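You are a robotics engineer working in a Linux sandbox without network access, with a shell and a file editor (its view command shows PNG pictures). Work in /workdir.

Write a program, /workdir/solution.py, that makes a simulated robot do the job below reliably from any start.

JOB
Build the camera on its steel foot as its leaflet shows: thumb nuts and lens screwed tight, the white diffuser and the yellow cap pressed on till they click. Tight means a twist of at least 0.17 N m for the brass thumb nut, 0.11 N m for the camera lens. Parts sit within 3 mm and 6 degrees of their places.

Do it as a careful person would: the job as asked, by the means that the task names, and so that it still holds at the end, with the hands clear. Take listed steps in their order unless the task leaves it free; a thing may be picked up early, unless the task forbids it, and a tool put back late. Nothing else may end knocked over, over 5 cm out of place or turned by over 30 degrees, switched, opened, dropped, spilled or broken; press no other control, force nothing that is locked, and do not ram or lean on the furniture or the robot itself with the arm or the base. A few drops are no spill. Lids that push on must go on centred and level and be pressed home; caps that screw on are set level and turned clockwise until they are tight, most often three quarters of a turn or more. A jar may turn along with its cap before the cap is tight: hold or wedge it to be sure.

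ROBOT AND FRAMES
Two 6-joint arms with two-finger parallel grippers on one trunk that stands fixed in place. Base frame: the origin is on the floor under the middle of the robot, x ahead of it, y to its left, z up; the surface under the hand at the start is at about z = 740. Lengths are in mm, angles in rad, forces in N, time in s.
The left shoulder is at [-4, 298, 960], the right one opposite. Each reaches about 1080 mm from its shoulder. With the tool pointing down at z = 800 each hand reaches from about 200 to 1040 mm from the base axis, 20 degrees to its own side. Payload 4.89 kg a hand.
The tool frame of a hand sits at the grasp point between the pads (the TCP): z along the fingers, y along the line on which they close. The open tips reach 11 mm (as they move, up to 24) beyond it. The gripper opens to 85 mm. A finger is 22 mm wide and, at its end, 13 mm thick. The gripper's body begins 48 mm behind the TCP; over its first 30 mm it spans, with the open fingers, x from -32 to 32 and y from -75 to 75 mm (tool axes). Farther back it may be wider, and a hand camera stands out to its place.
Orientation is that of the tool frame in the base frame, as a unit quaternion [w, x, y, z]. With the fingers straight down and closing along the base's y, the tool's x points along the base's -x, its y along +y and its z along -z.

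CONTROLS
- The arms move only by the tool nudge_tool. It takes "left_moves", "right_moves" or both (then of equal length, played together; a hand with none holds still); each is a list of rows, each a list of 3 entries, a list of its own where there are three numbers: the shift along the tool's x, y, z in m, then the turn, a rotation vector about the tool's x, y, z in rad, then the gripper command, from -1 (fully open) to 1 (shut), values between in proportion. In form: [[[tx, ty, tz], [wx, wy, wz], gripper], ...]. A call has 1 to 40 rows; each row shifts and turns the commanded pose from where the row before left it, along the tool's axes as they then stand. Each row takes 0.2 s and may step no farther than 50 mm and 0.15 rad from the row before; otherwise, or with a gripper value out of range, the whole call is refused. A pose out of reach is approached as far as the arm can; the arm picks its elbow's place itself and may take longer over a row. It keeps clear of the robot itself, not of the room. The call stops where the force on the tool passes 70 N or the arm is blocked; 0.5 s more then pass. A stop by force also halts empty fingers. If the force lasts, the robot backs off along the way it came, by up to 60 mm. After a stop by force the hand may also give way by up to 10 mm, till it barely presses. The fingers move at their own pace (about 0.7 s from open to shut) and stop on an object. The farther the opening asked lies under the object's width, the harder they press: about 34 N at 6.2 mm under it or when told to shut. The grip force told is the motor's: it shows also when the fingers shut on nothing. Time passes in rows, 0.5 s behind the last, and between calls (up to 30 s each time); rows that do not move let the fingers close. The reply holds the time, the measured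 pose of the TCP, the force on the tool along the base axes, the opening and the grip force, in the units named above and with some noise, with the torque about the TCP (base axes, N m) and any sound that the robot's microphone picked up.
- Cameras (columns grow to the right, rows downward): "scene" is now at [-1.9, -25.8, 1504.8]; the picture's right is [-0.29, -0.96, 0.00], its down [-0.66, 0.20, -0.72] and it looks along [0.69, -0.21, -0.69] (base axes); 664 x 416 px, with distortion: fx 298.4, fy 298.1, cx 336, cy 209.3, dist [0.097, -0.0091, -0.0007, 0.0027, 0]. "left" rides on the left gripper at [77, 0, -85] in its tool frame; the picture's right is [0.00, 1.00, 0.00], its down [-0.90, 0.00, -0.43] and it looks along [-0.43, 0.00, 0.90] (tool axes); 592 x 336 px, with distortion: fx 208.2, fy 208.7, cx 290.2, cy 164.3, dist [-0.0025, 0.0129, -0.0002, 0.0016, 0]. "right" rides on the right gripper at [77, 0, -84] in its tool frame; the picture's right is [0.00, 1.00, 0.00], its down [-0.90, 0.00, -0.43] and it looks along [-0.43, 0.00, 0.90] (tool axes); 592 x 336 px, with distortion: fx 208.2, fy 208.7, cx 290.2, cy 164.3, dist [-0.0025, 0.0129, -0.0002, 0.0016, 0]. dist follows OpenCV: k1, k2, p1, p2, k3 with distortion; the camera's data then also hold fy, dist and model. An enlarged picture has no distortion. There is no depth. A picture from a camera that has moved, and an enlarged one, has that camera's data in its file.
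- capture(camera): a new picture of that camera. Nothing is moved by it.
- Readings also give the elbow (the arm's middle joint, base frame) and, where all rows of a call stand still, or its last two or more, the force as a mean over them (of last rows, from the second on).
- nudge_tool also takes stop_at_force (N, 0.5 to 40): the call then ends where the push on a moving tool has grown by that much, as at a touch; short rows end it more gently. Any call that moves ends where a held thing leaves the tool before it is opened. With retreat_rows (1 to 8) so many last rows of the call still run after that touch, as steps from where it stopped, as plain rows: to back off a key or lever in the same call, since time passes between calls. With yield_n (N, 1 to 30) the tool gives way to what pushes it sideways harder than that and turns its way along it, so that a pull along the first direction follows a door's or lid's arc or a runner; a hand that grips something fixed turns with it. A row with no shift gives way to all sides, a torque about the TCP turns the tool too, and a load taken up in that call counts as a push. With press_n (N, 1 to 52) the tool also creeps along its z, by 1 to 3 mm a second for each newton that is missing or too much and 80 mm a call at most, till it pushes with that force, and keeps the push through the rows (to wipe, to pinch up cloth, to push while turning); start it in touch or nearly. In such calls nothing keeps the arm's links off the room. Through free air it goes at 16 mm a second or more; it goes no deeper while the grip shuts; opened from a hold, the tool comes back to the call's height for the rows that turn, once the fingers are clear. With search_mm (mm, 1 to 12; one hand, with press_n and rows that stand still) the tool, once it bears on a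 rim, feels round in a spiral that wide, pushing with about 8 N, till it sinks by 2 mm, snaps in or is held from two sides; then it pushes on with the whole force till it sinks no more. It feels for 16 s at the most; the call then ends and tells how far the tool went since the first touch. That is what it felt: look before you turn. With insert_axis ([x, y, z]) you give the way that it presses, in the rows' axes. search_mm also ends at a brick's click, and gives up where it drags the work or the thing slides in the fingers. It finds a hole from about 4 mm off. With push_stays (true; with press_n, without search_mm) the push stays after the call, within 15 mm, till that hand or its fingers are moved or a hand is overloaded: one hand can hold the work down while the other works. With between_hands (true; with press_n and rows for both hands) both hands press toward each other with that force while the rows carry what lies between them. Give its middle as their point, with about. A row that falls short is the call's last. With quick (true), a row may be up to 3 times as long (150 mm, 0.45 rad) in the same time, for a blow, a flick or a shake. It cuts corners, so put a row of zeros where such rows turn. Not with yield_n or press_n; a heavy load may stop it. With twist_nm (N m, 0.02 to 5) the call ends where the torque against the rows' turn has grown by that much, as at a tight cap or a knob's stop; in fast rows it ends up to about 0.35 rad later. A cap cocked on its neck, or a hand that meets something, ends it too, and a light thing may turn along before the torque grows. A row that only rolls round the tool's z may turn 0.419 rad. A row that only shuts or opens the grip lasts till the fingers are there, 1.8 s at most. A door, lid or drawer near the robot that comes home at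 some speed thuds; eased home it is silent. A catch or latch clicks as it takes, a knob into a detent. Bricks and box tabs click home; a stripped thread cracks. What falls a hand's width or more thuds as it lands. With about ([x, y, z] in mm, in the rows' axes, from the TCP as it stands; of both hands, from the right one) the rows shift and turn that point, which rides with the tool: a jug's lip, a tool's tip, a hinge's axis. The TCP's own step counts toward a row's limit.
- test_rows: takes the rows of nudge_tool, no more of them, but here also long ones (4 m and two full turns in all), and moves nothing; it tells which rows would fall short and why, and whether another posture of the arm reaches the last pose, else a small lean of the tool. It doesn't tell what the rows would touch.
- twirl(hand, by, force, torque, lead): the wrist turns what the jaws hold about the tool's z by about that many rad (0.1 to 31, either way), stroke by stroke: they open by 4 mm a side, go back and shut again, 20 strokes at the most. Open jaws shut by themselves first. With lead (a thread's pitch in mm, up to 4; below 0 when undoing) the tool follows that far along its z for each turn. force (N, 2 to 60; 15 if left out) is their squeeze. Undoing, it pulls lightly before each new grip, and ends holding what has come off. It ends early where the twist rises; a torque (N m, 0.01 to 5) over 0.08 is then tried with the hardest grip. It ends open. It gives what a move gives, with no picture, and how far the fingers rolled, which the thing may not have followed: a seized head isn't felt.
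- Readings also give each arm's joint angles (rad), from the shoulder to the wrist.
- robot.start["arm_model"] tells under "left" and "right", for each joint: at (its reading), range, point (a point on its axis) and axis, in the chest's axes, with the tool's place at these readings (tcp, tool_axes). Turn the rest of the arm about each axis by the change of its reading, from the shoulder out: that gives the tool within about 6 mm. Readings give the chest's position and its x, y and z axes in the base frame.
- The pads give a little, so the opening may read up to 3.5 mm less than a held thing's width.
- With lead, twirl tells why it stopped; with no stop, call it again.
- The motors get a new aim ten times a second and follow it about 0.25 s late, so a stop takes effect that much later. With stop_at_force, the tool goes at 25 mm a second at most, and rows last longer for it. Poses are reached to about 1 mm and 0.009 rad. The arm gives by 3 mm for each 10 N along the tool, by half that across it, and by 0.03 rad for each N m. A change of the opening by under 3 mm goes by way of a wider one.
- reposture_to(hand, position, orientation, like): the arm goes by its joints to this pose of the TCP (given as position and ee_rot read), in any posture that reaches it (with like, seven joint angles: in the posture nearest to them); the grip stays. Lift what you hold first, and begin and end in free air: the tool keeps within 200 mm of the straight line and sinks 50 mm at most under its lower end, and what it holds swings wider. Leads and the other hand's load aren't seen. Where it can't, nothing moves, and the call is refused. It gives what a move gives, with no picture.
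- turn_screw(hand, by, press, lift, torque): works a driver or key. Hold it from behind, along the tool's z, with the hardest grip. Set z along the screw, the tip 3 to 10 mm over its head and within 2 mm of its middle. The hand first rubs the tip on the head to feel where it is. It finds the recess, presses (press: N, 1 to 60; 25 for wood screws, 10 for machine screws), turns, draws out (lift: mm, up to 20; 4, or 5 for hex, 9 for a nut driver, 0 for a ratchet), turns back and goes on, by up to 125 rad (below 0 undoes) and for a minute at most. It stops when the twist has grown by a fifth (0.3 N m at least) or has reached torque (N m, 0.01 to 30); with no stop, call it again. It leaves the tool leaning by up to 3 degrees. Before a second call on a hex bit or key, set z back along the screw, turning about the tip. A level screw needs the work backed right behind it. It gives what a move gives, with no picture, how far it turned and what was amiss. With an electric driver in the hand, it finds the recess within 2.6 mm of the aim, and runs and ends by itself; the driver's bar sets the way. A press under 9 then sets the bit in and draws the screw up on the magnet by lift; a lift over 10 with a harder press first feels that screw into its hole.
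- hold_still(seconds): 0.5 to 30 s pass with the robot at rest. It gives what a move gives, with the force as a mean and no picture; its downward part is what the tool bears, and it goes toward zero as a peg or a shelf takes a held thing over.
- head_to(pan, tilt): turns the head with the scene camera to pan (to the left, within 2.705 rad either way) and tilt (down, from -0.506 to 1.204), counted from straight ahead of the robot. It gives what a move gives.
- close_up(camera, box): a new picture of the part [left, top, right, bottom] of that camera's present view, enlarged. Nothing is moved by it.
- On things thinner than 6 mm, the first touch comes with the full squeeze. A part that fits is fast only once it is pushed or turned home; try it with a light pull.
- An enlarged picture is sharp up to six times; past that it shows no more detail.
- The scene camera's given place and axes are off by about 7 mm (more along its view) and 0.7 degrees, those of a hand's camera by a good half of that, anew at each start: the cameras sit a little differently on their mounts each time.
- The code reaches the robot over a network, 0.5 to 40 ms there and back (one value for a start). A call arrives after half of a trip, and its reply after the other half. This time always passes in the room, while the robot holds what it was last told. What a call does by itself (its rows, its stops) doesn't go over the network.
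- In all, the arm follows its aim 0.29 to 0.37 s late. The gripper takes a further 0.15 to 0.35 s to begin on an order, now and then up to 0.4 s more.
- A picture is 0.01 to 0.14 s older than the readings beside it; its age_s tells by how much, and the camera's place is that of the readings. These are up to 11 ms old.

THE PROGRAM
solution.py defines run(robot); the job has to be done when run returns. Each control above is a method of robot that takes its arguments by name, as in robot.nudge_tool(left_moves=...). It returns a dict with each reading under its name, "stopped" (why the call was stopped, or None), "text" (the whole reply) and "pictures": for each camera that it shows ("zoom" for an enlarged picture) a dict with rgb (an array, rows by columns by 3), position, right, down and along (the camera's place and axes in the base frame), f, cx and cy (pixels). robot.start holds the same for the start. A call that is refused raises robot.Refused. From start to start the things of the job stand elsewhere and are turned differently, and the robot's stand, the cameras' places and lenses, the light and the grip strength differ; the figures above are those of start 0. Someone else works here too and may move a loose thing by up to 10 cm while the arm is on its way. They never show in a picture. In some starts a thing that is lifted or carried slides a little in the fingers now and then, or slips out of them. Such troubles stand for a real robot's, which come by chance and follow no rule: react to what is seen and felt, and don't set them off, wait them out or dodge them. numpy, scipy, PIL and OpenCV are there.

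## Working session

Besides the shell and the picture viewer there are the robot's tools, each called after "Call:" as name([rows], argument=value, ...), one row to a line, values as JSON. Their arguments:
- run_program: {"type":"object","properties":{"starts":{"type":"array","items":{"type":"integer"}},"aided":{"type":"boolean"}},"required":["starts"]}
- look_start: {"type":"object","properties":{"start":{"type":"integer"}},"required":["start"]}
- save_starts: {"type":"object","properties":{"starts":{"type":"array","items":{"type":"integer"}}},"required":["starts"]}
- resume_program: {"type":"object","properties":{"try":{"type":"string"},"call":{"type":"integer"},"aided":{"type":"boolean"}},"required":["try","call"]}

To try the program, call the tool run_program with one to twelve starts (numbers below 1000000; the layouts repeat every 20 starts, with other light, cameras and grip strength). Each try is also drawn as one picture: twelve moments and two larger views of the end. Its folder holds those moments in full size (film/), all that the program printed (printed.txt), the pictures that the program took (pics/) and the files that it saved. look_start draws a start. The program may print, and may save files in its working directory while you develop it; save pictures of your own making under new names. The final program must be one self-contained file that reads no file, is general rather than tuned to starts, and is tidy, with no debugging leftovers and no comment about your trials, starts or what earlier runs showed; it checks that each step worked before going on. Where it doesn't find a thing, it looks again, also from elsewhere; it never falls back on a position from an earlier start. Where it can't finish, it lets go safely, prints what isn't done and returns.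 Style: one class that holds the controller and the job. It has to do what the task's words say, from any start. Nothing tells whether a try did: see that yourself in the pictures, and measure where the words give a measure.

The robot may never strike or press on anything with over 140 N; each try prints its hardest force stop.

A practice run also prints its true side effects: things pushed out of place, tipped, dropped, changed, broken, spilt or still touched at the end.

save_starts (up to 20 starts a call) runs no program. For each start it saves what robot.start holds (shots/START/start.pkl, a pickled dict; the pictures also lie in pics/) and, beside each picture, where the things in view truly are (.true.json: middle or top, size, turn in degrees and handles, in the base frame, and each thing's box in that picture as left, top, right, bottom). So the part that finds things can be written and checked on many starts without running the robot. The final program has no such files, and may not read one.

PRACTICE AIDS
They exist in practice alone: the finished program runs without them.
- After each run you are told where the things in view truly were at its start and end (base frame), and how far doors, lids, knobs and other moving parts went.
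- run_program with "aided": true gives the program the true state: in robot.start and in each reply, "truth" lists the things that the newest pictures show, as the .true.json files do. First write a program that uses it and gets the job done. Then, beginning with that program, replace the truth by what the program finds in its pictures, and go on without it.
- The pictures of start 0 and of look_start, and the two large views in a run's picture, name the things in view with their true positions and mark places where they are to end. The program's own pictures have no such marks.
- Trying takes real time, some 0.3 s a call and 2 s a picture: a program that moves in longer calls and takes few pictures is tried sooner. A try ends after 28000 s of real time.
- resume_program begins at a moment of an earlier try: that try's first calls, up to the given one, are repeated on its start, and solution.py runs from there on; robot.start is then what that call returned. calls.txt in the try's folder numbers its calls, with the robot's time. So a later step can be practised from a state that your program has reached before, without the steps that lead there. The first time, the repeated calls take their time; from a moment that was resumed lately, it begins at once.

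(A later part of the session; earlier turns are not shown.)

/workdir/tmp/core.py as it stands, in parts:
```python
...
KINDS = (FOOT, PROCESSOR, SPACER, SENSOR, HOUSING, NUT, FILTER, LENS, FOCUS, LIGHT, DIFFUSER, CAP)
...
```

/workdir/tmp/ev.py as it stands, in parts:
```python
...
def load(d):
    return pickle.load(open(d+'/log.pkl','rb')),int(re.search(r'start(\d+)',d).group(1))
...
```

```bash
cd /workdir && sed -n 400,770p src/c_job.py; cat src/d_run.py
```

```text
            print(f'The {item.part.name} slipped out of the fingers.')
        item.moved |= not (self.holds() and load.down is DOWN and abs(self.held_height) < 2.5)
        self.let_go(max(HOVER + 25, self.aim[2, 3] - TABLE + (60 if landed else 20)))
        item.pose = on_table(item.part, item.pose if item.moved else upright(item.pose))
        if item.moved:
            self.locate(item)

    # ------------------------------------------------------------ standing up what has fallen

    def turnings(self, item, floor):
        """Ways of gripping a fallen part so that it can be laid down on another side, as (cost, load, stance).

        The fingers stay over the level `floor`.
        """
        part, ways = item.part, []
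        slopes = (1.05, 1.27) if part in (PROCESSOR, SENSOR) else (np.pi / 2,)
        downs = [DOWN] + [np.array([side * np.sin(slope), 0, -np.cos(slope)]) for slope in slopes for side in (-1, 1)]
        ways_up = [item.pose] + [flipped(part, item.pose)] * part.reversible
        for axis, width, patch in flanks_of(part):
            for pose in [pose for way_up in ways_up for pose in level_poses(part, way_up, axis)]:
                lying = -np.round(pose[2, :3] / abs(pose[2, :3]).max() * 0.51)
                across = np.arctan2(-pose[0, axis], pose[1, axis])
                for heading, lean, down in product((across, across + np.pi), np.arange(-1.2, 0.9, 0.15),
                                                   [*downs, lying]):
                    tool = stance_pose(np.r_[apply(pose, part.middle), heading, lean])
                    inside = between(tool, pose)
                    later = inside[:3, :3] @ down
                    swing = np.arctan2(later[0], later[2])
                    if abs(later[1]) < 0.1 and -1.21 < swing < 1.2:
                        hull = apply(inside, hull_points(part.solids))
                        tip, cover = best_tip(apply(inside, patch), hull,
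                                              [(-tool[2, :3], tool[2, 3] - floor), (later, (hull @ later).max())])
                        if cover > 3.5:
                            tool = tool @ pose_at(tip - [0, 0, tip_depth(width)])
                            cost = (8 * (down[2] + abs(down[1])) + 3 / cover + (lean + 0.1) ** 2 + (swing + 0.1) ** 2
                                    + 0.1 * abs(wrap(heading - stance_of(self.aim)[3])))
                            ways.append((cost, Record(item=item, pose=between(tool, pose), width=width, down=down),
                                         stance_of(tool)))
        return ways

    def with_room(self, ways, skip):
        """Those ways of gripping for which the hand has room, the best first."""
        found = []
        for width in {load.width for _, load, _ in ways}:
            some = [way for way in ways if way[1].width == width]
            rooms = self.room_above(np.array([way[2] for way in some]), wide_for(width), HOVER, skip, levels=4)
            found += [(min(0.1 * room, 1.2) - cost, load, stance)
                      for room, (cost, load, stance) in zip(rooms, some) if room > 1]
        return ranked(found)

    def turn_up(self, item):
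        """Takes a fallen part with a leaning hand and lays it down upright, or nearer to that, or in a better place."""
        floors, heights = [TABLE], apply(item.pose, hull_points(item.part.solids))[:, 2]
        if self.over_foot(middle_of(item), item.part.size):
            floors += list(np.linspace(heights.min(), heights.max(), 8)[1:-1])
        ways = [way for floor in floors for way in self.turnings(item, floor)]
        free, refused = self.with_room(ways, [item]), []
        for _, load, stance in free:
            if sum(load.down is down for down in refused) < 6:
                if self.free_spot(load) is not None \
                        and self.travel(stance + [0, 0, HOVER, 0, 0], wide_for(load.width)):
                    return self.grip(load, stance) and self.set_aside()
                refused.append(load.down)
        self.make_room(item, lambda skip: len(self.with_room(ways, [item, *skip])) > len(free))

    # ------------------------------------------------------------ making room for the work

    def working_room(self, pose):
        """The least room that the upright hand has over the foot, were that at a pose."""
        places = apply(pose, np.array([(-STUD, 0, 65.0), (0, 0, 45.0), (STUD, 0, 65.0)]))
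        stances = np.array([[*place, heading, 0] for place in places
                            for heading in np.linspace(-np.pi, np.pi, 12, endpoint=False)])
        return np.sort(self.clearance(stances, 33, self.items).reshape(3, -1))[:, 2].min()

    def choose_lane(self):
        """How to slide the foot to where the arm has room: the shift, the lane it sweeps, and what is in that."""
        start, lanes = self.foot.pose[:3, 3], []
        spots = level_grid(self.bay, np.arange(80.0, 320, 10), np.arange(60.0, 400, 10), 0).reshape(-1, 3)
        for spot in sorted(spots, key=lambda spot: np.linalg.norm(spot - start)):
            way = spot - start
            poses = [pose_at(way) @ self.foot.pose, pose_at(spot, [0, 0, np.arctan2(way[1], way[0])])]
            if len(lanes) < 40 and min(self.working_room(pose) for pose in poses) > 10:
                lane = np.vstack([apply(pose, hull_points([box(150, 110, 0, 0)])) for pose in [self.foot.pose, *poses]])
                outline = cv2.convexHull(lane[:, :2].astype(np.float32))
                blocking = [item for item in self.items if not item.placed
                            and any(cv2.pointPolygonTest(outline, tuple(point[:2]), False) > 0
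                                    for point in apply(item.pose, skin_of(item.part)))]
                lanes.append((way, lane, blocking))
        if not lanes:
            raise RuntimeError('the arm has no room to work on the bench')
        return min(lanes, key=lambda lane: np.linalg.norm(lane[0]) + 30 * len(lane[2]))

    def draw_foot(self):
        """Slides the foot by a stud to where the arm has room over it, clearing its way first."""
        way, lane, blocking = self.choose_lane()
        self.clear_away(blocking, lane)
        start = self.foot.pose[:3, 3]
        studs = [self.foot.pose @ pose_at([x, 0, 0]) for x in (-STUD, STUD)]
        post = Record(part=POST, pose=max(studs, key=lambda pose: pose[:3, 3] @ way))
        stance, _ = self.choose_grasp(post)
        if stance is None:
            return self.make_room(post, lambda skip: self.choose_grasp(post, skip)[0] is not None)
        load = Record(item=post, pose=between(stance_pose(stance), post.pose), width=POST.width)
        if self.travel(stance + [0, 0, HOVER - POST.tip, 0, 0], wide_for(POST.width)) and self.grip(load, stance):
            self.move(pose_at(way) @ self.aim, 4, stop_at_force=25)
            self.ease()
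            self.let_go(HOVER + 40)
            ahead = post.pose[:3, 3] - start - 0.7 * way
            self.foot.pose = pose_at([*post.pose[:2, 3], TABLE], [0, 0, np.arctan2(ahead[1], ahead[0])]) \
                @ pose_at([-STUD, 0, 0])
        self.locate_stack()

    def make_working_room(self):
        for _ in range(6):
            if self.working_room(self.foot.pose) > 4:
                return
            self.draw_foot()
        raise RuntimeError('the steel foot lies where the arm has no room')

    def free_hemmed_parts(self, but):
        """Sets aside the standing parts at which the hand would have no room once the camera has grown."""
        loose = [item for item in self.items if not item.placed]
        for item in loose:
            if item is not but and on_its_base(item):
                way = self.grasps(item.part, item.pose, LEANS), wide_for(item.part.width), HOVER - item.part.tip, loose
                with self.camera_finished():
                    later = self.room_above(*way).max()
                if later < 5 and self.room_above(*way).max() > max(later, 0) + 2:
                    self.take(item)
                    self.set_aside()

    # ------------------------------------------------------------ building

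    def holding_stances(self, pose, turns):
        """Stances that put the load at a pose, turned about its axis by each of `turns`."""
        return np.array([stance_of(pose @ pose_at(turn=[0, 0, turn]) @ np.linalg.inv(self.load.pose))
                         for turn in turns])

    def choose_turn(self, step):
        """How to turn the load on its seat so that the hand has most room."""
        part = step.part
        turns = np.array(ENDWAYS) if part.grips else np.linspace(-np.pi, np.pi, 36, endpoint=False)
        stances = self.holding_stances(self.seat_of(step), turns)
        height = self.top() + 15 - step.seat
        far = self.room_above(stances, part.width + 9, height, self.stacked())
        near = self.room_above(stances, part.width + 9, height)
        cost = (0.3 * abs(wrap(stances[:, 3] - stance_of(self.aim)[3]))
                - np.minimum(near, 8) - 0.3 * np.minimum(far, 25))
        return turns[cost.argmin()]

    def check_load(self):
        """Measures how the load sits in the fingers, where it may have slid; tells whether it shows."""
        part, others = self.load.item.part, self.bodies([self.load.item])
        view = self.close_view(part, self.held_pose, 16)
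        start, sinks = view.tool @ self.load.pose, range(0, 19, 3)

        def fit(starts, spread):
            return best_of(fit_edges([view], part, pose, np.array(spread), 1.3, others, view.tool)[::-1]
                           for pose in starts)

        share, pose = fit([pose_at(sink * DOWN) @ start for sink in sinks], [0, 1, 5, 0, 0, 0])
        if -3.5 < start[2, 3] - pose[2, 3] < 1.6:
            share, pose = fit([start], [1, 1, 0, 0, 0, 0])
        for turns in ([0], [-0.2, 0.2]):
            if share < 0.72:
                tries = [snap(view, part, view.tool @ pose_at([0, 0, sink], [0, turn, 0]) @ self.load.pose, 4, others)
                         for sink in sinks for turn in turns]
                better = fit(tries, [2, 0.3, 2, 0, 0.1 * any(turns), 0])
                share, pose = better if better[0] > share + 0.12 else (share, pose)
        if share > 0.5:
            self.load.pose = between(view.tool, pose)
        return share > 0.5

    def stays_over(self, height):
        """Whether the load is held up over a height, once a look has told that it has not just slid."""
        if self.holds() and self.held_height > height:
            self.ease()
            self.check_load()
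        return self.holds() and self.held_height > height

    def feed(self, step):
        """Lowers the load from just over the part that takes it; tells whether it gets to its rest."""
        touched = self.lower(8.5, 0.7)
        for feeling in ({}, {'search_mm': 3.5}):
            if touched and self.stays_over(step.entry - 1.7):
                self.send([self.aim] * 3, press_n=9, insert_axis=(-self.aim[2, :3]).tolist(), **feeling)
                self.ease()
        for force in (6, 8, 11, 14):
            left = self.held_height - step.rest
            if not self.holds() or self.held_height > step.entry - 1.7:
                break
            if left < 8 or not self.lower(left - 4, 3, force):
                self.lower(self.held_height - step.rest + 9, 0.7, force)
            if not self.stays_over(step.rest + 1.3):
                return self.holds()
        return False

    def put(self, step):
        """Carries the load over its seat and lowers it till it rests; tells whether it does."""
        for _ in range(3):
            turn = self.choose_turn(step)
            stance = self.holding_stances(self.seat_of(step), [turn])[0]
            if not (self.carry_low(stance + [0, 0, self.top() + 14 - step.seat, 0, 0]) and self.check_load()):
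                return False
            if not self.measure_stack([self.close_view(self.stack(), self.foot.pose, 0)], ignored=1.0):
                self.locate_stack()
                continue
            goal = self.seat_of(step) @ pose_at([0, 0, -step.seat], [0, 0, turn]) @ np.linalg.inv(self.load.pose)
            if self.top() - step.entry > 5:
                self.settle(pose_at([0, 0, self.top() + 3]) @ goal, 1.0, 2)
                self.lower(self.held_height - step.entry - 3, 3)
            if self.held_height < step.entry + 20 and self.holds():
                self.settle(pose_at([0, 0, step.entry + 2.5]) @ goal)
                if self.feed(step):
                    return True
            if not self.holds():
                return False
            self.lift_off()
        return False

    def lift_off(self):
        """Draws the load straight up off the camera, without pulling hard."""
        for _ in range(4):
            self.ease()
            if not self.rise(self.top() + 8 - self.held_height, 2, stop_at_force=7) or not self.holds():
                return
        raise RuntimeError(f'the {self.load.item.part.name} is stuck')

    def twist_holds(self, torque):
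        """Shuts the fingers and turns on in small steps; tells whether the twist gets to `torque`."""
        self.set_fingers(0)
        twists = [0.0]
        while len(twists) < 15 and min(twists[-2:]) < torque:
            self.send([self.aim @ pose_at(turn=[0, 0, 0.02])])
            twists.append(self.reading[self.hand + '_wrist_torque'][2])
        return min(twists[-2:]) >= torque

    def centre_on(self, step, height):
        """Puts the open fingers upright round a step's part."""
        pose = pose_at([0, 0, height - step.seat]) @ self.seat_of(step)
        self.settle(stance_pose(self.grasp_like(step.part, pose, np.r_[stance_of(self.aim)[:4], 0])), 0.5, 3)
        self.load.pose = between(self.tool, pose)

    def screw(self, step):
        """Turns the part in the fingers down its thread; tells whether it got tight."""
        height, dragged = step.rest, (self.held_pose - self.seat_of(step))[:2, 3]
        if np.linalg.norm(dragged) > 2:
            self.follow_foot(pose_at([*dragged, 0]) @ self.foot.pose)
        self.set_fingers(step.part.width + 9)
        self.centre_on(step, height)
        for _ in range(6):
            self.reading = self.robot.twirl(hand=self.hand, by=14.0, force=15, torque=1.5 * step.torque, lead=PITCH)
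            stopped, self.aim, self.opening = self.reading['stopped'], self.tool, self.gap
            height = max(height - self.reading['fingers rolled'] * PITCH / (2 * np.pi), step.seat)
            self.centre_on(step, height)
            if stopped and self.twist_holds(1.4 * step.torque):
                return True
        return False

    def clicked(self):
        return self.sounds[-1:] in (['snap'], ['click'])

    def press(self):
        """Pushes the part in the fingers on till it clicks, but not so hard that they slide."""
        for force in (10, 13, 16):
            if not self.clicked():
                self.lower(9, 0.5, force)

    def press_home(self, item):
        """Presses a ring or a cap down with the fingertips."""
        top = item.part.solids[0]
        opening = 2 * top.bore + 3 if top.bore else 12
        stance = np.r_[item.pose[:3, 3] + [0, 0, top.z1 + tip_depth(opening) + 5], stance_of(self.aim)[3], 0]
        self.set_fingers(opening)
        self.settle(stance_pose(np.r_[stance[:2], self.aim[2, 3], stance[3:]]), 0.6, 3)
        self.move(stance_pose(stance), 5, stop_at_force=8)
        self.lower(20, 0.7, 24)
        self.rise(TABLE + self.top() + 40 - self.aim[2, 3], 10)

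    def inspect(self, item, step):
        """Looks at a part that has been let go; tells whether it sits in its place.

        Where the pictures are unclear, a part that has got tight or has clicked counts as seated.
        """
        part = item.part
        self.measure_stack([self.close_view(self.stack(), self.foot.pose, 0)], ignored=0.5)
        seat, others = self.seat_of(step), self.near_bodies(item)
        pose, share = fit_edges([self.close_view(part, seat, 14)], part, seat, lying_spread(part), 1.5, others)
        if share < 0.5 or np.linalg.norm(pose[:3, 3] - seat[:3, 3]) > 1.5:
            item.pose = seat
            views = self.views_round(apply(seat, hull_points(part.solids)))
            self.measure_stack(views)
            seat, spread = self.seat_of(step), np.array([2, 2, 2, 0.05, 0.05, 0.05 * bool(part.grips)])
            lifts = np.linspace(0, step.entry - step.seat, 2 + int(step.entry - step.seat) // 4)
            share, pose = best_of(fit_edges(views, part, pose_at([0, 0, lift]) @ seat, spread, 2.5, others)[::-1]
                                  for lift in lifts)
        if share < 0.45:
            item.pose = seat
            return bool(step.torque or step.click)
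        item.pose = upright(pose)
        return np.linalg.norm(pose[:3, 3] - seat[:3, 3]) < 2.2 and tilt_of(pose) < 0.06

    def fasten(self, item, step):
        """Screws or presses on the part that rests in its place, as the step asks, and lets go of it."""
        if step.torque and not self.screw(step):
            raise RuntimeError(f'the {item.part.name} does not get tight')
        if step.click:
            self.press()
        self.let_go(max(self.top(), step.seat + item.part.height) + 40)
        for _ in range(2):
            if step.click and not self.clicked():
                self.press_home(item)
        if step.click and not self.clicked():
            raise RuntimeError(f'the {item.part.name} does not click')

    def fell_into_place(self, item, step):
        """Whether a part that needs no fastening has slipped out of the fingers onto its seat."""
        off = middle_of(item) - apply(self.seat_of(step), item.part.middle)
        return not (step.torque or step.click) and np.linalg.norm(off) < 6 and tilt_of(item.pose) < 0.15

    def do(self, step):
        """Carries out a step of the leaflet, trying again where it goes wrong."""
        self.step, item = step, self.loose(step.part)[0]
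        for _ in range(12):
            if len(self.stacked()) == 1:
                self.make_working_room()
            self.free_hemmed_parts(item)
            direct = self.take(item)
            if item.pose[2, 3] > TABLE + 5:
                self.lift_off()
            self.sounds = []
            if direct and self.put(step):
                self.fasten(item, step)
            else:
                self.set_aside()
                if not self.fell_into_place(item, step):
                    continue
            item.placed = self.inspect(item, step)
            if item.placed:
                return
            if step.torque or step.click:
                break
            item.moved = True
        raise RuntimeError(f'the {item.part.name} does not go into its place')

    def withdraw(self):
        """Sets down what is in the fingers, lets go and takes the hand clear."""
        with suppress(RuntimeError, self.robot.Refused):
            if self.holds() and self.load.item.part is not POST:
                self.set_aside()
        with suppress(self.robot.Refused):
            if self.holds():
                self.lower(self.held_height + 10, 2, 4)
            self.set_fingers(self.gap + 9)
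            self.rise(max(TABLE + 220 - self.aim[2, 3], 0), stop_at_force=15)

    def build(self):
        """Does the whole job, and tells what is left where it cannot."""
        left = list(STEPS)
        try:
            self.find_bay()
            self.survey()
            self.locate_stack()
            while left:
                self.do(left[0])
                left.pop(0)
            print('The camera is built.')
        except (RuntimeError, self.robot.Refused) as trouble:
            print(f'Stopped: {trouble}. Not fitted: {", ".join(step.part.name for step in left)}.')
        finally:
            self.withdraw()


def run(robot):
    CameraBuilder(robot).build()
```

```bash
cd /workdir && ls runs | tail -8; ls runs/028* | head -30; cat dev/r_inj.py; cat dev/hook.py; cat dev/r_all.py
```

```text
026_start135
027_start127
028_start126
028_start127
028_start128
028_start129
028_start132
028_start133
runs/028_start126:
calls.pkl
calls.txt
film
film.png
log.pkl
pics
points.pkl
printed.txt
solution.py
trace.txt

runs/028_start127:
calls.pkl
calls.txt
film
film.png
log.pkl
pics
points.pkl
printed.txt
solution.py
trace.txt

runs/028_start128:
calls.pkl
calls.txt
film
film.png
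log.pkl
"""practice only: lets parts fall over the camera, and has the light ring caught by its collar"""
PLAN = {}
def slip(b):
    b.set_fingers(b.load.width + 12); b.send([b.aim] * 3); b.set_fingers(0)
    TRACE.append('c%d INJECT gap %.1f TRUE %s' % (b.robot.n, b.gap, b.load.item.part.name))
_do, _low, _feed = Dev.do, Dev.carry_low, Dev.feed
def do(self, step):
    self.index = [i for i, s in enumerate(STEPS) if s is step][0]
    checkpoint(self, self.index)
    if PLAN.get(self.index) == 'drag':
        self.step = step; self.drag_out(self.loose(step.part)[0])
    return _do(self, step)
def carry_low(self, stance):
    if PLAN.get(self.index) == 'collar':
        del PLAN[self.index]; self.set_fingers(70); self.rise(12.5); self.set_fingers(0); self.rise(3)
        TRACE.append('c%d INJECT collar gap %.1f' % (self.robot.n, self.gap)); return _low(self, stance)
    r = _low(self, stance)
    if r and PLAN.get(self.index) in ('hover', 'beside'):
        off = 4 if PLAN.pop(self.index) == 'hover' else 25; self.move(pose_at([*self.rng.uniform(-off, off, 2), 0]) @ self.aim); slip(self); return self.holds()
    return r
def feed(self, step):
    if PLAN.get(self.index) == 'low':
        del PLAN[self.index]; self.lower(5, 0.7); slip(self)
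    return self.holds() and _feed(self, step)
Dev.do, Dev.carry_low, Dev.feed = do, carry_low, feed
trace('catches', True); trace('drag_out', True); trace('fell_into_place')
def run(robot):
    b = Dev(robot); b.rng = np.random.default_rng(int(robot.start['pictures']['left']['rgb'].sum()) % 99991)
    for i in b.rng.choice([0, 1, 2, 3, 4, 5, 6, 7, 9, 10, 11, 12], 5, replace=False): PLAN[int(i)] = str(b.rng.choice(['hover', 'hover', 'low', 'beside', 'beside', 'drag']))
    if b.rng.random() < .2: PLAN[10] = 'collar'
    print(' '.join('%d:%s' % p for p in sorted(PLAN.items())))
    try: b.build()
    except Exception: print(traceback.format_exc()[-500:]); TRACE.append(traceback.format_exc())
    finish_dev(b)


# ---- development hooks
import pickle, time, traceback, sys
np.set_printoptions(precision=2, suppress=True, linewidth=170)
TRUE = dict(zip(['camera foot','processor board','brass spacer','sensor board','camera housing','brass thumb nut','colour filter','camera lens','focus ring','light ring','diffuser ring','dust cap'], KINDS))
class Spy:
    def __init__(s, robot):
        s._r = robot; s.start = robot.start; s.Refused = getattr(robot, 'Refused', Exception); s.truth = robot.start.get('truth'); s.n = 0; s.calls = []
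    def __getattr__(s, name):
        f = getattr(s._r, name)
        def call(**k):
            r = f(**k); s.n += 1
            if 'left the tool' in str(r['stopped']): TRACE.append('c%d SLIP at %s t%.0f %s' % (s.n, r[[a for a in k if 'moves' in a][0][:-6] + '_position'] if name == 'nudge_tool' else name, r['time_s'], r['stopped'][:20]))
            if r.get('truth'): s.truth = r['truth']
            if k.get('search_mm') or name == 'twirl' or r.get('heard'): TRACE.append('c%d %s %s' % (s.n, name, r['text'].split('head pan')[1][22:].replace('\n', '|')[:300]))
            s.calls.append((s.n, name, k, {a: b for a, b in r.items() if a not in ('pictures', 'truth')}))
            return r
        return call
class Dev(CameraBuilder):
    pics = None
    def __init__(self, robot):
        super().__init__(Spy(robot))
    def view_of(self, picture):
        if self.pics is None: self.pics = []
        view = super().view_of(picture)
        view.index = len(self.pics)
        self.pics.append(dict(pic=picture, hand=self.hand, reading={k: v for k, v in self.reading.items() if k.startswith(self.hand)}, fix=self.camera_fix, tag='c%d %s' % (self.robot.n, sys._getframe(2).f_code.co_name), bay=self.bay,
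                              items=[(KINDS.index(i.part) if i.part in KINDS else -1, i.pose, i.placed) for i in self.items], truth=self.robot.truth,
                              load=self.load and (KINDS.index(self.load.item.part), self.load.pose)))
        return view
    def dump(self):
        pickle.dump(self.pics, open('log.pkl', 'wb'))
        pickle.dump(self.robot.calls, open('calls.pkl', 'wb'))
def fmt(x):
    if isinstance(x, Record):
        if hasattr(x, 'solids'): return x.name
        if hasattr(x, 'entry'): return 'step:' + x.part.name
        if hasattr(x, 'placed'): return '%s@%s' % (x.part.name, fmt(x.pose))
        if hasattr(x, 'rgb'): return 'v%d' % x.index
        return 'rec'
    if isinstance(x, np.ndarray) and x.shape == (4, 4): return '<%.1f %.1f %.1f>' % tuple(x[:3, 3])
    if isinstance(x, (list, tuple)): return '[' + ','.join(fmt(y) for y in x) + ']'
    if isinstance(x, float): return '%.2f' % x
    return str(x)
TRACE = []
def trace(name, state=False):
    if not hasattr(CameraBuilder, name): return
    f = getattr(CameraBuilder, name)
    def g(self, *a, **k):
        head = '%s(%s)' % (name, ','.join([fmt(x) for x in a] + ['%s=%s' % (n, fmt(x)) for n, x in k.items()]))
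        r = f(self, *a, **k)
        line = 'c%d %s -> %s' % (self.robot.n, head, fmt(r))
        if state:
            R = self.reading; h = self.hand
            line += ' F%s gap %.1f' % (R[h + '_force'], self.gap) + (' T%s' % R[h + '_wrist_torque'] if name == 'twist_holds' else '')
            if self.load: line += ' held ' + fmt(self.held_pose[:3, 3] - [0, 0, TABLE])
            if R.get('heard'): line += ' HEARD %s' % R['heard']
            if R['stopped']: line += ' STOP' + ('' if 'force on the tool changed' in R['stopped'] else ' ' + R['stopped'][:150])
            if name == 'check_load' and self.robot.truth and self.load:
                line += ' TRUE ' + str([(t['centre'], t['tilt']) for t in self.robot.truth if TRUE.get(t['name']) is self.load.item.part and t['centre'][2] > 790])
        TRACE.append(line); return r
    setattr(Dev, name, g)
Dev.prepare = lambda self: (self.find_bay(), self.survey(), self.locate_stack())
for n in 'examine turn_up make_room measure locate locate_stack set_aside put screw inspect draw_foot press_home lift_off'.split(): trace(n)
for n in 'lower grip twist_holds feed check_load carry'.split(): trace(n, True)
_fit = fit_edges
def fit_edges(*a, **k):
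    r = _fit(*a, **k)
    name = sys._getframe(1).f_code.co_name
    if name in ('measure', 'measure_stack', 'check_load', 'inspect'):
        d = between(a[2], r[0]); TRACE.append('   %s %s share %.2f moved %.2f %.2f %.2f yaw %.3f' % (name, fmt(a[0]), r[1], *d[:3, 3], yaw_of(d)))
    return r
_ff = fit_freely
def fit_freely(*a):
    r = _ff(*a); TRACE.append('   free %s %s tilt %.0f share %.2f' % (fmt(a[0]), fmt(apply(r[0], a[1].middle)), np.degrees(tilt_of(r[0])), r[1])); return r
def checkpoint(b, tag):
    d = {k: v for k, v in b.__dict__.items() if k not in ('robot', 'pics', 'points')}
    b.__dict__.setdefault('points', []).append((b.robot.n, b.reading['time_s'], tag, pickle.dumps((d, b.robot.start))))
    TRACE.append('== c%d t%.0f %s' % (b.robot.n, b.reading['time_s'], tag))
def restore(robot, path):
    pts = pickle.load(open(path + '/points.pkl', 'rb'))
    n, t, tag, blob = min(pts, key=lambda p: abs(p[1] - robot.start['time_s']))
    d, start = pickle.loads(blob)
    b = Dev.__new__(Dev); b.robot = Spy(robot); b.robot.start = start; b.robot.n = n; b.__dict__.update(d)
    b.points = [p for p in pts if p[0] < n]
    for i in b.items: i.part = [k for k in KINDS if k.name == i.part.name][0]
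    return b, tag
def finish_dev(b):
    b.dump(); pickle.dump(b.__dict__.get('points'), open('points.pkl', 'wb')); open('trace.txt', 'w').write('\n'.join(TRACE) + '\n')
_do = Dev.do
def do(self, step):
    checkpoint(self, [i for i, s in enumerate(STEPS) if s is step][0]); return _do(self, step)
Dev.do = do
def run(robot):
    b = Dev(robot)
    try: b.build()
    except Exception: print(traceback.format_exc()[-500:]); TRACE.append(traceback.format_exc())
    finish_dev(b)
```

```bash
cd /workdir && export OMP_NUM_THREADS=1 OPENBLAS_NUM_THREADS=1; cat runs/028_start132/printed.txt | head -20; python3 - <<'E'
import pickle
L=pickle.load(open('runs/028_start132/log.pkl','rb'))
last=None
for i,p in enumerate(L):
    t=[x for x in (p['truth'] or []) if x['name']=='camera lens']
    s=str([(x['centre'],x.get('tilt')) for x in t])
    if s!=last: print(i,p['tag'],s)
    last=s
C=pickle.load(open('runs/028_start132/calls.pkl','rb'))
for n,name,k,r in C:
    if r.get('heard'): print(n,name,r['heard'],r['time_s'])
E
```

```text
1:hover 3:hover 7:drag 9:beside 11:hover
The spacer slipped out of the fingers.
The sensor board slipped out of the fingers.
Stopped: the hand has no room at the lens. Not fitted: lens, focus ring, light ring, diffuser, dust cap.
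0 c0 build [([851.0, -181.0, 772.0], 0)]
14 c28 take [([817.0, -126.0, 772.0], 0)]
82 c323 take [([282.0, -99.0, 18.0], 95)]
318 nudge_tool thud 756.8
```

```bash
cd /workdir && grep -v '^   ' runs/028_start132/trace.txt | cut -c1-190 | sed -n 1,140p
```

```text
c25 locate_stack() -> None
== c25 t77 0
c29 measure(processor board@<985.4 -196.2 740.0>,v15) -> True
c35 grip(rec,[ 978.52 -201.17  770.34    3.79   -0.6 ]) -> True F[-0.4, 0.3, 0.5] gap 24.0 held [ 984.56 -196.26    0.03]
c36 carry([ 813.91 -436.    784.8    -3.14   -0.6 ]) -> True F[-0.1, -0.4, -0.6] gap 24.0 held [ 822.   -437.05   14.11]
c37 lower(39,1.00,3) -> True F[0.5, -0.4, 1.0] gap 24.0 held [ 821.66 -436.74   -0.08] STOP
c39 set_aside() -> None
c39 fell_into_place(processor board@<821.7 -436.7 740.0>,step:processor board) -> False
c43 measure(processor board@<821.7 -436.7 740.0>,v17) -> True
c48 grip(rec,[ 821.65 -436.13  768.28    1.58    0.  ]) -> True F[0.5, 0.0, -0.1] gap 24.1 held [ 821.94 -436.17    0.  ]
c49 carry([ 808.01 -406.23  783.77    0.78   -0.  ]) -> True F[-0.6, -0.1, -0.5] gap 24.1 held [ 808.51 -406.04   16.3 ]
c50 carry([ 744.87 -270.63  846.9     0.78   -0.  ]) -> True F[-0.3, 0.5, -0.5] gap 24.1 held [ 744.61 -271.96   78.7 ]
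c51 check_load() -> True F[-0.3, 0.5, -0.5] gap 24.1 held [ 744.44 -272.02   78.7 ] TRUE [([745.0, -272.0, 826.0], 0)]
c59 lower(8.50,0.70) -> False F[-0.5, -0.1, -0.3] gap 24.1 held [ 745.23 -270.71   59.  ]
c60 lower(38.00,3,6) -> False F[0.0, 0.3, 0.0] gap 24.1 held [ 744.23 -270.41   20.9 ]
c61 lower(12.90,0.70,6) -> True F[0.7, 0.6, 0.3] gap 24.1 held [ 744.47 -270.45   17.2 ] STOP
c61 feed(step:processor board) -> True F[0.7, 0.6, 0.3] gap 24.1 held [ 744.47 -270.45   17.2 ] STOP
c61 put(step:processor board) -> True
c65 inspect(processor board@<744.5 -270.5 757.2>,step:processor board) -> True
== c65 t154 1
c69 measure(spacer@<735.3 -377.9 740.0>,v23) -> True
c73 grip(rec,[ 734.62 -378.05  769.1     1.22    0.  ]) -> True F[1.3, -0.4, 0.3] gap 11.8 held [ 734.97 -378.18   -0.  ]
c74 carry([ 732.81 -367.68  785.3     1.13    0.  ]) -> True F[-0.5, 0.2, -0.5] gap 11.8 held [ 733.05 -368.39   15.3 ]
c75 carry([ 718.47 -296.92  848.7     1.13    0.  ]) -> True F[0.3, -0.4, 0.4] gap 11.8 held [ 717.05 -296.79   81.  ]
c79 INJECT gap 0.1 TRUE spacer
c79 put(step:spacer) -> False
c80 catches() -> False F[-0.4, 0.3, -0.3] gap 0.1 held [ 716.25 -294.79   80.2 ]
c88 examine(spacer@<716.2 -294.8 740.0>,[ 716.22 -294.79  749.02]) -> False
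c100 examine(spacer@<716.2 -294.8 740.0>,[ 716.22 -294.79  814.32]) -> True
c100 locate(spacer@<716.2 -294.8 740.0>) -> None
c100 set_aside() -> None
c100 fell_into_place(spacer@<671.1 -254.8 745.4>,step:spacer) -> False
c103 lower(50.94,1.00,3) -> True F[0.0, -0.7, 0.7] gap 0.2 STOP
c105 drag_out(spacer@<671.1 -254.8 745.4>) -> True F[0.1, 0.4, -0.3] gap 0.2
c105 make_room(spacer@<671.1 -254.8 745.4>,<function CameraBuilder.turn_up.<locals>.<lambda> at 0x7f075eecb240>) -> None
c105 turn_up(spacer@<671.1 -254.8 745.4>) -> None
c111 examine(spacer@<612.9 -293.6 746.0>,[ 621.73 -292.15  746.13]) -> True
c111 locate(spacer@<612.9 -293.6 746.0>) -> None
c119 grip(rec,[ 605.42 -296.39  765.07   -2.97   -0.9 ]) -> True F[-0.8, -0.3, 0.1] gap 11.2 held [ 631.93 -292.21    5.8 ]
c120 carry([ 606.78 -285.18  781.19   -0.52    0.65]) -> True F[0.4, -0.5, -0.3] gap 11.2 held [ 622.54 -294.98   14.04]
c121 lower(39,1.00,3) -> True F[0.7, 0.5, -0.1] gap 11.2 held [ 623.94 -295.58    0.54] STOP
c123 set_aside() -> None
c123 turn_up(spacer@<631.9 -291.9 745.8>) -> None
c127 measure(spacer@<623.9 -295.6 740.0>,v37) -> True
c131 grip(rec,[ 624.68 -295.6   769.1    -0.52    0.  ]) -> True F[-0.8, 0.1, 0.8] gap 11.2 held [ 624.44 -296.14    0.  ]
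c132 carry([ 650.85 -296.12  785.38    0.26    0.  ]) -> True F[-0.5, 0.3, -0.3] gap 11.2 held [ 651.12 -295.81   15.7 ]
c133 carry([ 718.21 -297.05  848.8     0.26    0.  ]) -> True F[-0.2, -0.6, -0.5] gap 11.2 held [ 718.72 -296.71   78.5 ]
c134 check_load() -> True F[-0.2, -0.6, -0.5] gap 11.2 held [ 719.14 -296.43   78.5 ] TRUE [([719.0, -297.0, 827.0], 180)]
c142 lower(8.50,0.70) -> False F[3.6, -1.5, 0.4] gap 11.2 held [ 718.17 -296.58   58.5 ]
c143 lower(35.90,3,6) -> False F[1.0, -2.1, 1.6] gap 11.2 held [ 718.64 -296.29   22.41]
c144 lower(12.81,0.70,6) -> True F[0.3, -0.4, 0.4] gap 11.2 held [ 718.16 -296.68   18.91] STOP
c144 feed(step:spacer) -> True F[0.3, -0.4, 0.4] gap 11.2 held [ 718.16 -296.68   18.91] STOP
c144 put(step:spacer) -> True
c148 inspect(spacer@<718.2 -296.7 758.9>,step:spacer) -> True
== c148 t330 2
c152 measure(spacer@<691.5 -207.8 740.0>,v43) -> True
c157 grip(rec,[ 691.28 -207.89  769.1    -0.      0.  ]) -> True F[-1.5, -0.2, -0.4] gap 11.7 held [ 691.33 -208.28   -0.  ]
c158 carry([ 707.61 -215.73  785.03    0.44    0.  ]) -> True F[0.5, 0.1, -0.1] gap 11.7 held [ 708.28 -215.71   16.7 ]
c159 carry([ 770.85 -244.72  848.3     0.44    0.  ]) -> True F[-0.3, 0.1, -0.3] gap 11.7 held [ 770.98 -244.71   78.1 ]
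c160 check_load() -> True F[-0.3, 0.1, -0.3] gap 11.7 held [ 771.29 -244.66   78.1 ] TRUE [([771.0, -245.0, 827.0], 0)]
c168 lower(8.50,0.70) -> False F[0.5, 1.1, -0.2] gap 11.7 held [ 770.69 -244.96   58.8 ]
c169 lower(36.20,3,6) -> False F[-0.1, 0.6, 0.2] gap 11.7 held [ 771.09 -245.16   22.7 ]
c170 lower(13.10,0.70,6) -> True F[0.6, 0.3, 0.9] gap 11.7 held [ 770.79 -244.86   18.8 ] STOP
c170 feed(step:spacer) -> True F[0.6, 0.3, 0.9] gap 11.7 held [ 770.79 -244.86   18.8 ] STOP
c170 put(step:spacer) -> True
c174 inspect(spacer@<770.8 -244.9 758.8>,step:spacer) -> True
== c174 t367 3
c178 measure(sensor board@<820.8 -328.0 740.0>,v49) -> True
c184 grip(rec,[ 820.89 -327.54  767.78    0.88    0.  ]) -> True F[0.4, 1.1, 0.0] gap 23.9 held [ 820.52 -327.24    0.  ]
c185 carry([ 809.13 -318.44  783.73    0.78   -0.  ]) -> True F[-0.4, 0.5, -0.1] gap 23.9 held [ 808.91 -319.16   15.7 ]
c186 carry([ 744.94 -270.55  847.      0.78   -0.  ]) -> True F[0.2, -0.1, -0.3] gap 23.9 held [ 745.49 -271.93   79.8 ]
c190 INJECT gap 0.0 TRUE sensor board
c190 put(step:sensor board) -> False
c191 catches() -> False F[0.5, 1.0, 0.2] gap 0.0 held [ 747.86 -274.04   78.9 ]
c199 examine(sensor board@<747.9 -274.0 740.1>,[ 747.84 -274.03  746.51]) -> False
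c211 examine(sensor board@<747.9 -274.0 740.1>,[ 747.84 -274.03  811.81]) -> True
c211 locate(sensor board@<747.9 -274.0 740.1>) -> None
c211 set_aside() -> None
c211 fell_into_place(sensor board@<810.1 -340.8 740.0>,step:sensor board) -> False
c215 measure(sensor board@<810.1 -340.8 740.0>,v60) -> True
c219 grip(rec,[ 809.75 -341.15  767.78    3.76    0.  ]) -> True F[-0.2, -1.2, 0.4] gap 24.1 held [ 809.36 -340.94   -0.  ]
c220 carry([ 799.65 -330.03  783.22   -2.36   -0.  ]) -> True F[-0.6, 0.8, 0.6] gap 24.1 held [ 799.1 -329.9   15.2]
c221 carry([ 744.73 -270.76  846.4    -2.36   -0.  ]) -> True F[0.2, 0.6, 0.0] gap 24.1 held [ 744.9 -269.9   78.1]
c222 check_load() -> True F[0.2, 0.6, 0.0] gap 24.1 held [ 745.05 -269.72   78.1 ] TRUE [([745.0, -269.0, 825.0], 0)]
c225 lower(8.50,0.70) -> False F[0.3, -0.1, -0.4] gap 24.1 held [ 744.05 -271.52   59.7 ]
c226 lower(19.10,3,6) -> False F[0.6, 0.4, -0.4] gap 24.1 held [ 743.95 -271.82   40.3 ]
c227 lower(12.70,0.70,6) -> True F[-0.1, 0.1, 1.5] gap 24.1 held [ 744.1  -271.74   37.1 ] STOP
c227 feed(step:sensor board) -> True F[-0.1, 0.1, 1.5] gap 24.1 held [ 744.1  -271.74   37.1 ] STOP
c227 put(step:sensor board) -> True
c231 inspect(sensor board@<744.1 -271.7 777.1>,step:sensor board) -> True
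== c231 t473 4
c235 measure(housing@<637.6 -411.9 740.0>,v66) -> True
c239 grip(rec,[ 637.36 -411.84  779.68    4.08    0.  ]) -> True F[0.0, -0.4, 0.9] gap 55.8 held [ 637.75 -412.17    0.  ]
c240 carry([ 665.3  -375.57  795.54   -2.36   -0.  ]) -> True F[-0.3, 0.3, -1.7] gap 55.8 held [ 664.67 -375.34   15.7 ]
c241 carry([ 744.98 -270.51  859.3    -2.36   -0.  ]) -> True F[-0.4, 0.2, -2.3] gap 55.8 held [ 745.63 -271.8    79.7 ]
c242 check_load() -> True F[-0.4, 0.2, -2.3] gap 55.8 held [ 745.6  -271.86   79.7 ] TRUE [([746.0, -272.0, 844.0], 0)]
c245 lower(39.30,3) -> False F[0.4, 0.0, -1.6] gap 55.8 held [ 744.   -269.96   29.  ]
c252 lower(8.50,0.70) -> False F[0.3, 0.2, -2.2] gap 55.8 held [ 743.96 -271.31   17.8 ]
c253 lower(12.80,0.70,6) -> True F[-0.1, -0.2, 1.3] gap 55.8 held [ 744.92 -270.71   14.1 ] STOP
c253 feed(step:housing) -> True F[-0.1, -0.2, 1.3] gap 55.8 held [ 744.92 -270.71   14.1 ] STOP
c253 put(step:housing) -> True
c257 inspect(housing@<744.9 -270.7 754.1>,step:housing) -> True
== c257 t513 5
c261 measure(thumb nut@<571.4 -335.6 740.0>,v72) -> True
c265 grip(rec,[ 571.25 -336.24  770.26   -2.44    0.  ]) -> True F[-0.7, 0.1, 0.4] gap 24.6 held [ 571.41 -336.37    0.  ]
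c266 carry([ 662.1  -311.89  786.54   -2.36    0.  ]) -> True F[0.0, -0.3, -0.4] gap 24.6 held [ 661.9  -310.84   17.3 ]
c267 carry([ 718.69 -296.74  850.     -2.36    0.  ]) -> True F[0.4, 1.3, -0.5] gap 24.6 held [ 717.51 -299.02   79.7 ]
c268 check_load() -> True F[0.4, 1.3, -0.5] gap 24.6 held [ 717.58 -299.1    79.7 ] TRUE [([718.0, -299.0, 827.0], 1)]
c275 lower(8.50,0.70) -> True F[-1.9, -2.8, -5.4] gap 24.6 held [ 717.77 -297.36   61.8 ] STOP
c276 lower(8.80,0.70,6) -> True F[-1.6, -1.5, -0.7] gap 24.6 held [ 718.19 -297.01   63.7 ] STOP
c277 check_load() -> True F[-1.6, -1.5, -0.7] gap 24.6 held [ 718.01 -297.16   63.7 ] STOP TRUE [([718.0, -297.0, 811.0], 1)]
c277 feed(step:thumb nut) -> False F[-1.6, -1.5, -0.7] gap 24.6 held [ 718.01 -297.16   63.7 ] STOP
c278 lift_off() -> None
c279 carry([ 718.79 -296.5   850.     -2.36   -0.  ]) -> True F[0.4, -0.2, -0.3] gap 24.6 held [ 717.84 -296.3    79.3 ]
c280 check_load() -> True F[0.4, -0.2, -0.3] gap 24.6 held [ 717.83 -296.29   79.3 ] TRUE [([718.0, -296.0, 826.0], 1)]
c288 lower(8.50,0.70) -> True F[-0.1, -0.7, 1.1] gap 24.6 held [ 718.04 -297.57   61.6 ] STOP
c289 lower(8.60,0.70,6) -> True F[0.2, 0.2, -0.2] gap 24.3 held [ 717.98 -297.59   61.6 ] STOP
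c289 feed(step:thumb nut) -> True F[0.2, 0.2, -0.2] gap 24.3 held [ 717.98 -297.59   61.6 ] STOP
c289 put(step:thumb nut) -> True
c293 twirl ]|fingers rolled: 13.998|strokes: 6
c297 twirl ]|fingers rolled: 13.998|strokes: 6
c299 twirl ]|fingers rolled: 9.058|strokes: 5|stopped: the twist at the wrist rose to the torque asked for
c303 twist_holds(0.24) -> True F[-4.2, 1.7, 0.5] gap 23.4 T[0.02, 0.12, 0.27] held [ 717.29 -296.83   57.08]
c303 screw(step:thumb nut) -> True
c307 inspect(thumb nut@<717.3 -296.8 797.1>,step:thumb nut) -> True
== c307 t736 6
c311 measure(thumb nut@<895.1 -119.6 740.0>,v81) -> True
c316 grip(rec,[ 895.37 -124.54  772.68   -1.57   -0.45]) -> True F[0.7, -0.4, 1.7] gap 24.8 held [ 895.37 -120.45    0.01]
c317 carry([ 806.99 -114.43  786.4    -1.57   -0.45]) -> True F[0.4, -0.1, 0.4] gap 24.8 held [ 806.48 -109.87   13.38]
c318 nudge_tool ]|heard: thud|stopped in row 18 (right hand): the force on the tool changed by as much as was asked; the commanded pose now lies on the row's line, as far along as the tool g
c318 lower(39,1.00,3) -> True F[0.0, 0.0, 0.3] gap 24.8 held [ 807.18 -110.37    0.08] HEARD thud STOP
c320 set_aside() -> None
c320 fell_into_place(thumb nut@<807.2 -110.4 740.0>,step:thumb nut) -> False
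c324 measure(thumb nut@<807.2 -110.4 740.0>,v83) -> True
c330 grip(rec,[ 807.8  -110.25  770.26   -1.58    0.  ]) -> True F[0.4, -0.6, 0.4] gap 25.0 held [ 807.59 -110.08   -0.  ]
c331 carry([ 786.66 -186.58  786.44   -1.84    0.  ]) -> True F[-0.2, 0.0, -0.9] gap 25.0 held [ 786.36 -185.12   17.1 ]
c332 carry([ 770.46 -245.32  855.6    -1.84    0.  ]) -> True F[-0.1, -0.6, 0.1] gap 25.0 held [ 771.06 -245.52   84.9 ]
c333 check_load() -> True F[-0.1, -0.6, 0.1] gap 25.0 held [ 771.   -245.66   84.9 ] TRUE [([771.0, -245.0, 832.0], 0), ([717.0, -297.0, 804.0], 0)]
c336 lower(4.80,3) -> False F[0.3, 0.4, -0.3] gap 25.0 held [ 770.5  -244.26   68.8 ]
c343 lower(8.50,0.70) -> True F[0.1, 0.0, 0.2] gap 25.0 held [ 770.25 -245.4    61.5 ] STOP
```

```bash
cd /workdir && export OMP_NUM_THREADS=1 OPENBLAS_NUM_THREADS=1; ls runs | awk -F_ '{print $1}' | uniq -c | tr '\n' ' '; ls runs/*/log.pkl | wc -l; du -sh runs
```

```text
      1 002       1 003       1 004       1 005       1 006       4 007       8 008       1 009       1 010       1 011       1 012       1 013       4 014       1 015       4 016       4 017       4 018       8 019       2 020      12 021       4 022      12 023       1 024      12 025       6 026       1 027       6 028 51
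4.0G	runs
```

```bash
cd /workdir && export OMP_NUM_THREADS=1 OPENBLAS_NUM_THREADS=1; cat > tmp/t_moved.py <<'E'
import pickle,glob,numpy as np,sys
sys.path.insert(0,'tmp')
exec(open('tmp/core.py').read())
for f in sorted(glob.glob('runs/*/log.pkl')):
    r=f.split('/')[1]
    if int(r[:3])<7: continue
    try: L=pickle.load(open(f,'rb'))
    except Exception as e: print(r,'ERR'); continue
    out=[]
    if L and L[0].get('truth'):
        pos={}
        for i,p in enumerate(L):
            for t in p['truth'] or []:
                if t['name'] in('brass spacer','brass thumb nut'): 
                    key=t['name']; c=np.array(t['centre']); pos.setdefault(key,[])
                    if c[2]<760 and c[2]>740 and t.get('tilt',0) in (0,180) and all(np.linalg.norm(c-o)>15 for o in pos[key]):
                        pos[key].append(c)
                        if len(pos[key])>2 and i<40: out.append('%s %s new'%(p['tag'],key))
                elif 'centre' in t:
                    c=np.array(t['centre']); o=pos.get(t['name'])
                    if o is not None and np.linalg.norm(c-o)>15 and abs(c[2]-o[2])<1.5 and not any(q['load'] and KINDS[q['load'][0]].name.split()[-1] in t['name'] for q in L[max(0,i-3):i+1]): out.append('%s %s %.0f'%(p['tag'],t['name'],np.linalg.norm(c-o)))
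                    pos[t['name']]=c
        print(r,'aided',len(L),out[:5])
    else:
        prev=None
        for i,p in enumerate(L):
            it=p['items']
            if prev and len(prev)==len(it)==14 and i>10:
                for a,b in zip(prev,it):
                    d=np.linalg.norm(a[1][:3,3]-b[1][:3,3])
                    if d>12 and abs(b[1][2,3]-740)<1 and not b[2] or (a[0]==0 and d>12): out.append('%s %s %.0f'%(p['tag'],KINDS[a[0]].name,d))
            prev=it
        print(r,'un',len(L),out[:6])
E
python3 tmp/t_moved.py 2>&1 | cut -c1-220
```

```text
007_start0 un 20 []
007_start11 un 17 []
007_start14 un 17 []
007_start2 un 23 []
008_start1 aided 8 ['c0 run blue plug 35', 'c0 run blue plug 35', 'c0 run blue plug 35', 'c5 scan blue plug 35', 'c7 scan blue plug 35']
008_start13 aided 8 ['c5 scan blue plug 34', 'c7 scan blue plug 34']
008_start15 aided 8 ['c5 scan blue plug 35', 'c7 scan blue plug 35']
008_start17 aided 8 []
008_start24 aided 8 ['c5 scan blue plug 34', 'c7 scan blue plug 34']
008_start3 aided 8 ['c5 scan blue plug 34', 'c7 scan blue plug 34']
008_start5 aided 8 ['c5 scan blue plug 35', 'c7 scan blue plug 35']
008_start7 aided 8 ['c3 scan blue plug 35', 'c5 scan blue plug 35', 'c7 scan blue plug 35']
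009_start13 aided 38 ['c5 scan blue plug 34', 'c7 scan blue plug 34', 'c41 take processor board 378', 'c97 take brass spacer new', 'c138 take blue plug 34']
010_start13 aided 10 ['c138 take blue plug 34', 'c139 close_view blue plug 34', 'c139 close_view blue plug 34', 'c145 close_view blue plug 34', 'c178 take brass thumb nut new']
Traceback (most recent call last):
  File "/workdir/tmp/t_moved.py", line 26, in <module>
    for i,p in enumerate(L):
               ~~~~~~~~~^^^
TypeError: 'NoneType' object is not iterable
```

```bash
cd /workdir && export OMP_NUM_THREADS=1 OPENBLAS_NUM_THREADS=1; sed -i "s/    out=\[\]/    out=[]\n    if not L or int(r[:3])<14: continue/; s/elif 'centre' in t:/elif 'centre' in t and 'plug' not in t['name']:/" tmp/t_moved.py; python3 tmp/t_moved.py 2>&1 | cut -c1-170 | sed "s/'//g"
```

```text
014_start0 aided 61 [c39 take processor board 94, c56 take processor board 349, c174 search_views camera housing 119, c174 search_views dust cap 124]
014_start11 aided 16 []
014_start2 aided 14 []
014_start7 aided 56 [c41 take processor board 74]
019_start63 aided 57 [c41 take processor board 304]
024_start116 aided 119 [c53 take processor board 411, c119 take brass spacer new, c131 views_round brass spacer new, c395 take focus ring 233]
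025_start126 un 98 [c42 take processor board 201, c128 take sensor board 160, c317 take focus ring 206]
025_start127 un 111 [c40 views_round processor board 32, c240 take thumb nut 143, c373 take focus ring 42, c451 take dust cap 24]
025_start128 un 108 [c49 take processor board 87, c283 take lens 119, c337 take focus ring 74]
025_start129 un 102 [c40 take processor board 193, c126 take sensor board 75, c220 take thumb nut 117, c296 take lens 104, c342 take focus ring 171]
025_start130 un 109 [c40 take processor board 52, c236 take thumb nut 73, c358 take focus ring 130, c396 take light ring 106]
025_start131 un 132 [c52 views_round focus ring 72, c52 views_round steel foot 128, c73 take processor board 85, c256 take thumb nut 162, c402 take light ring 82
025_start132 un 102 [c41 take processor board 291, c227 take thumb nut 90]
025_start133 un 124 [c40 take processor board 153, c99 take spacer 96, c137 take spacer 97, c226 take thumb nut 68, c285 take thumb nut 196, c364 take lens 102
025_start134 un 122 [c65 take processor board 82, c78 take processor board 254, c132 views_round spacer 93, c184 take sensor board 377, c399 take light ring 107
025_start135 un 92 [c51 take processor board 91, c64 take processor board 57, c244 take lens 104, c259 take thumb nut 172]
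025_start136 un 112 [c53 views_round processor board 413, c123 take spacer 21, c196 close_view dust cap 68, c252 take thumb nut 35, c356 take focus ring 232]
025_start137 un 108 [c74 take spacer 98, c290 take lens 191, c343 take focus ring 120, c404 take diffuser 84]
026_start126 aided 84 [c41 views_round processor board 201, c168 take sensor board 160]
026_start127 aided 61 [c40 take processor board 31, c127 views_round brass spacer new]
026_start129 aided 29 [c40 take processor board 194]
026_start130 aided 157 [c40 take processor board 52, c226 views_round sensor board 96, c250 take sensor board 32, c559 take focus ring 127, c594 take light ring 
026_start133 aided 103 [c42 take processor board 166, c84 take brass spacer new]
026_start135 aided 133 [c40 take light ring 237, c266 take camera lens 124, c503 views_round light ring 20]
027_start127 aided 26 []
028_start126 aided 70 [c40 take processor board 201, c68 views_round brass spacer new, c134 take sensor board 160]
028_start127 aided 191 [c40 take processor board 32, c465 take focus ring 41, c681 take dust cap 25]
028_start128 aided 155 [c386 take camera lens 116, c437 take focus ring 73, c527 views_round light ring 312]
028_start129 aided 54 [c32 views_round processor board 71, c53 take processor board 207, c130 take sensor board 76]
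028_start132 aided 128 [c28 take camera lens 65, c42 take processor board 291, c195 views_round sensor board 16, c368 views_round colour filter 63]
028_start133 aided 106 [c40 take processor board 166, c85 take brass spacer new, c211 views_round sensor board 66, c241 views_round sensor board 37, c282 views_r
```

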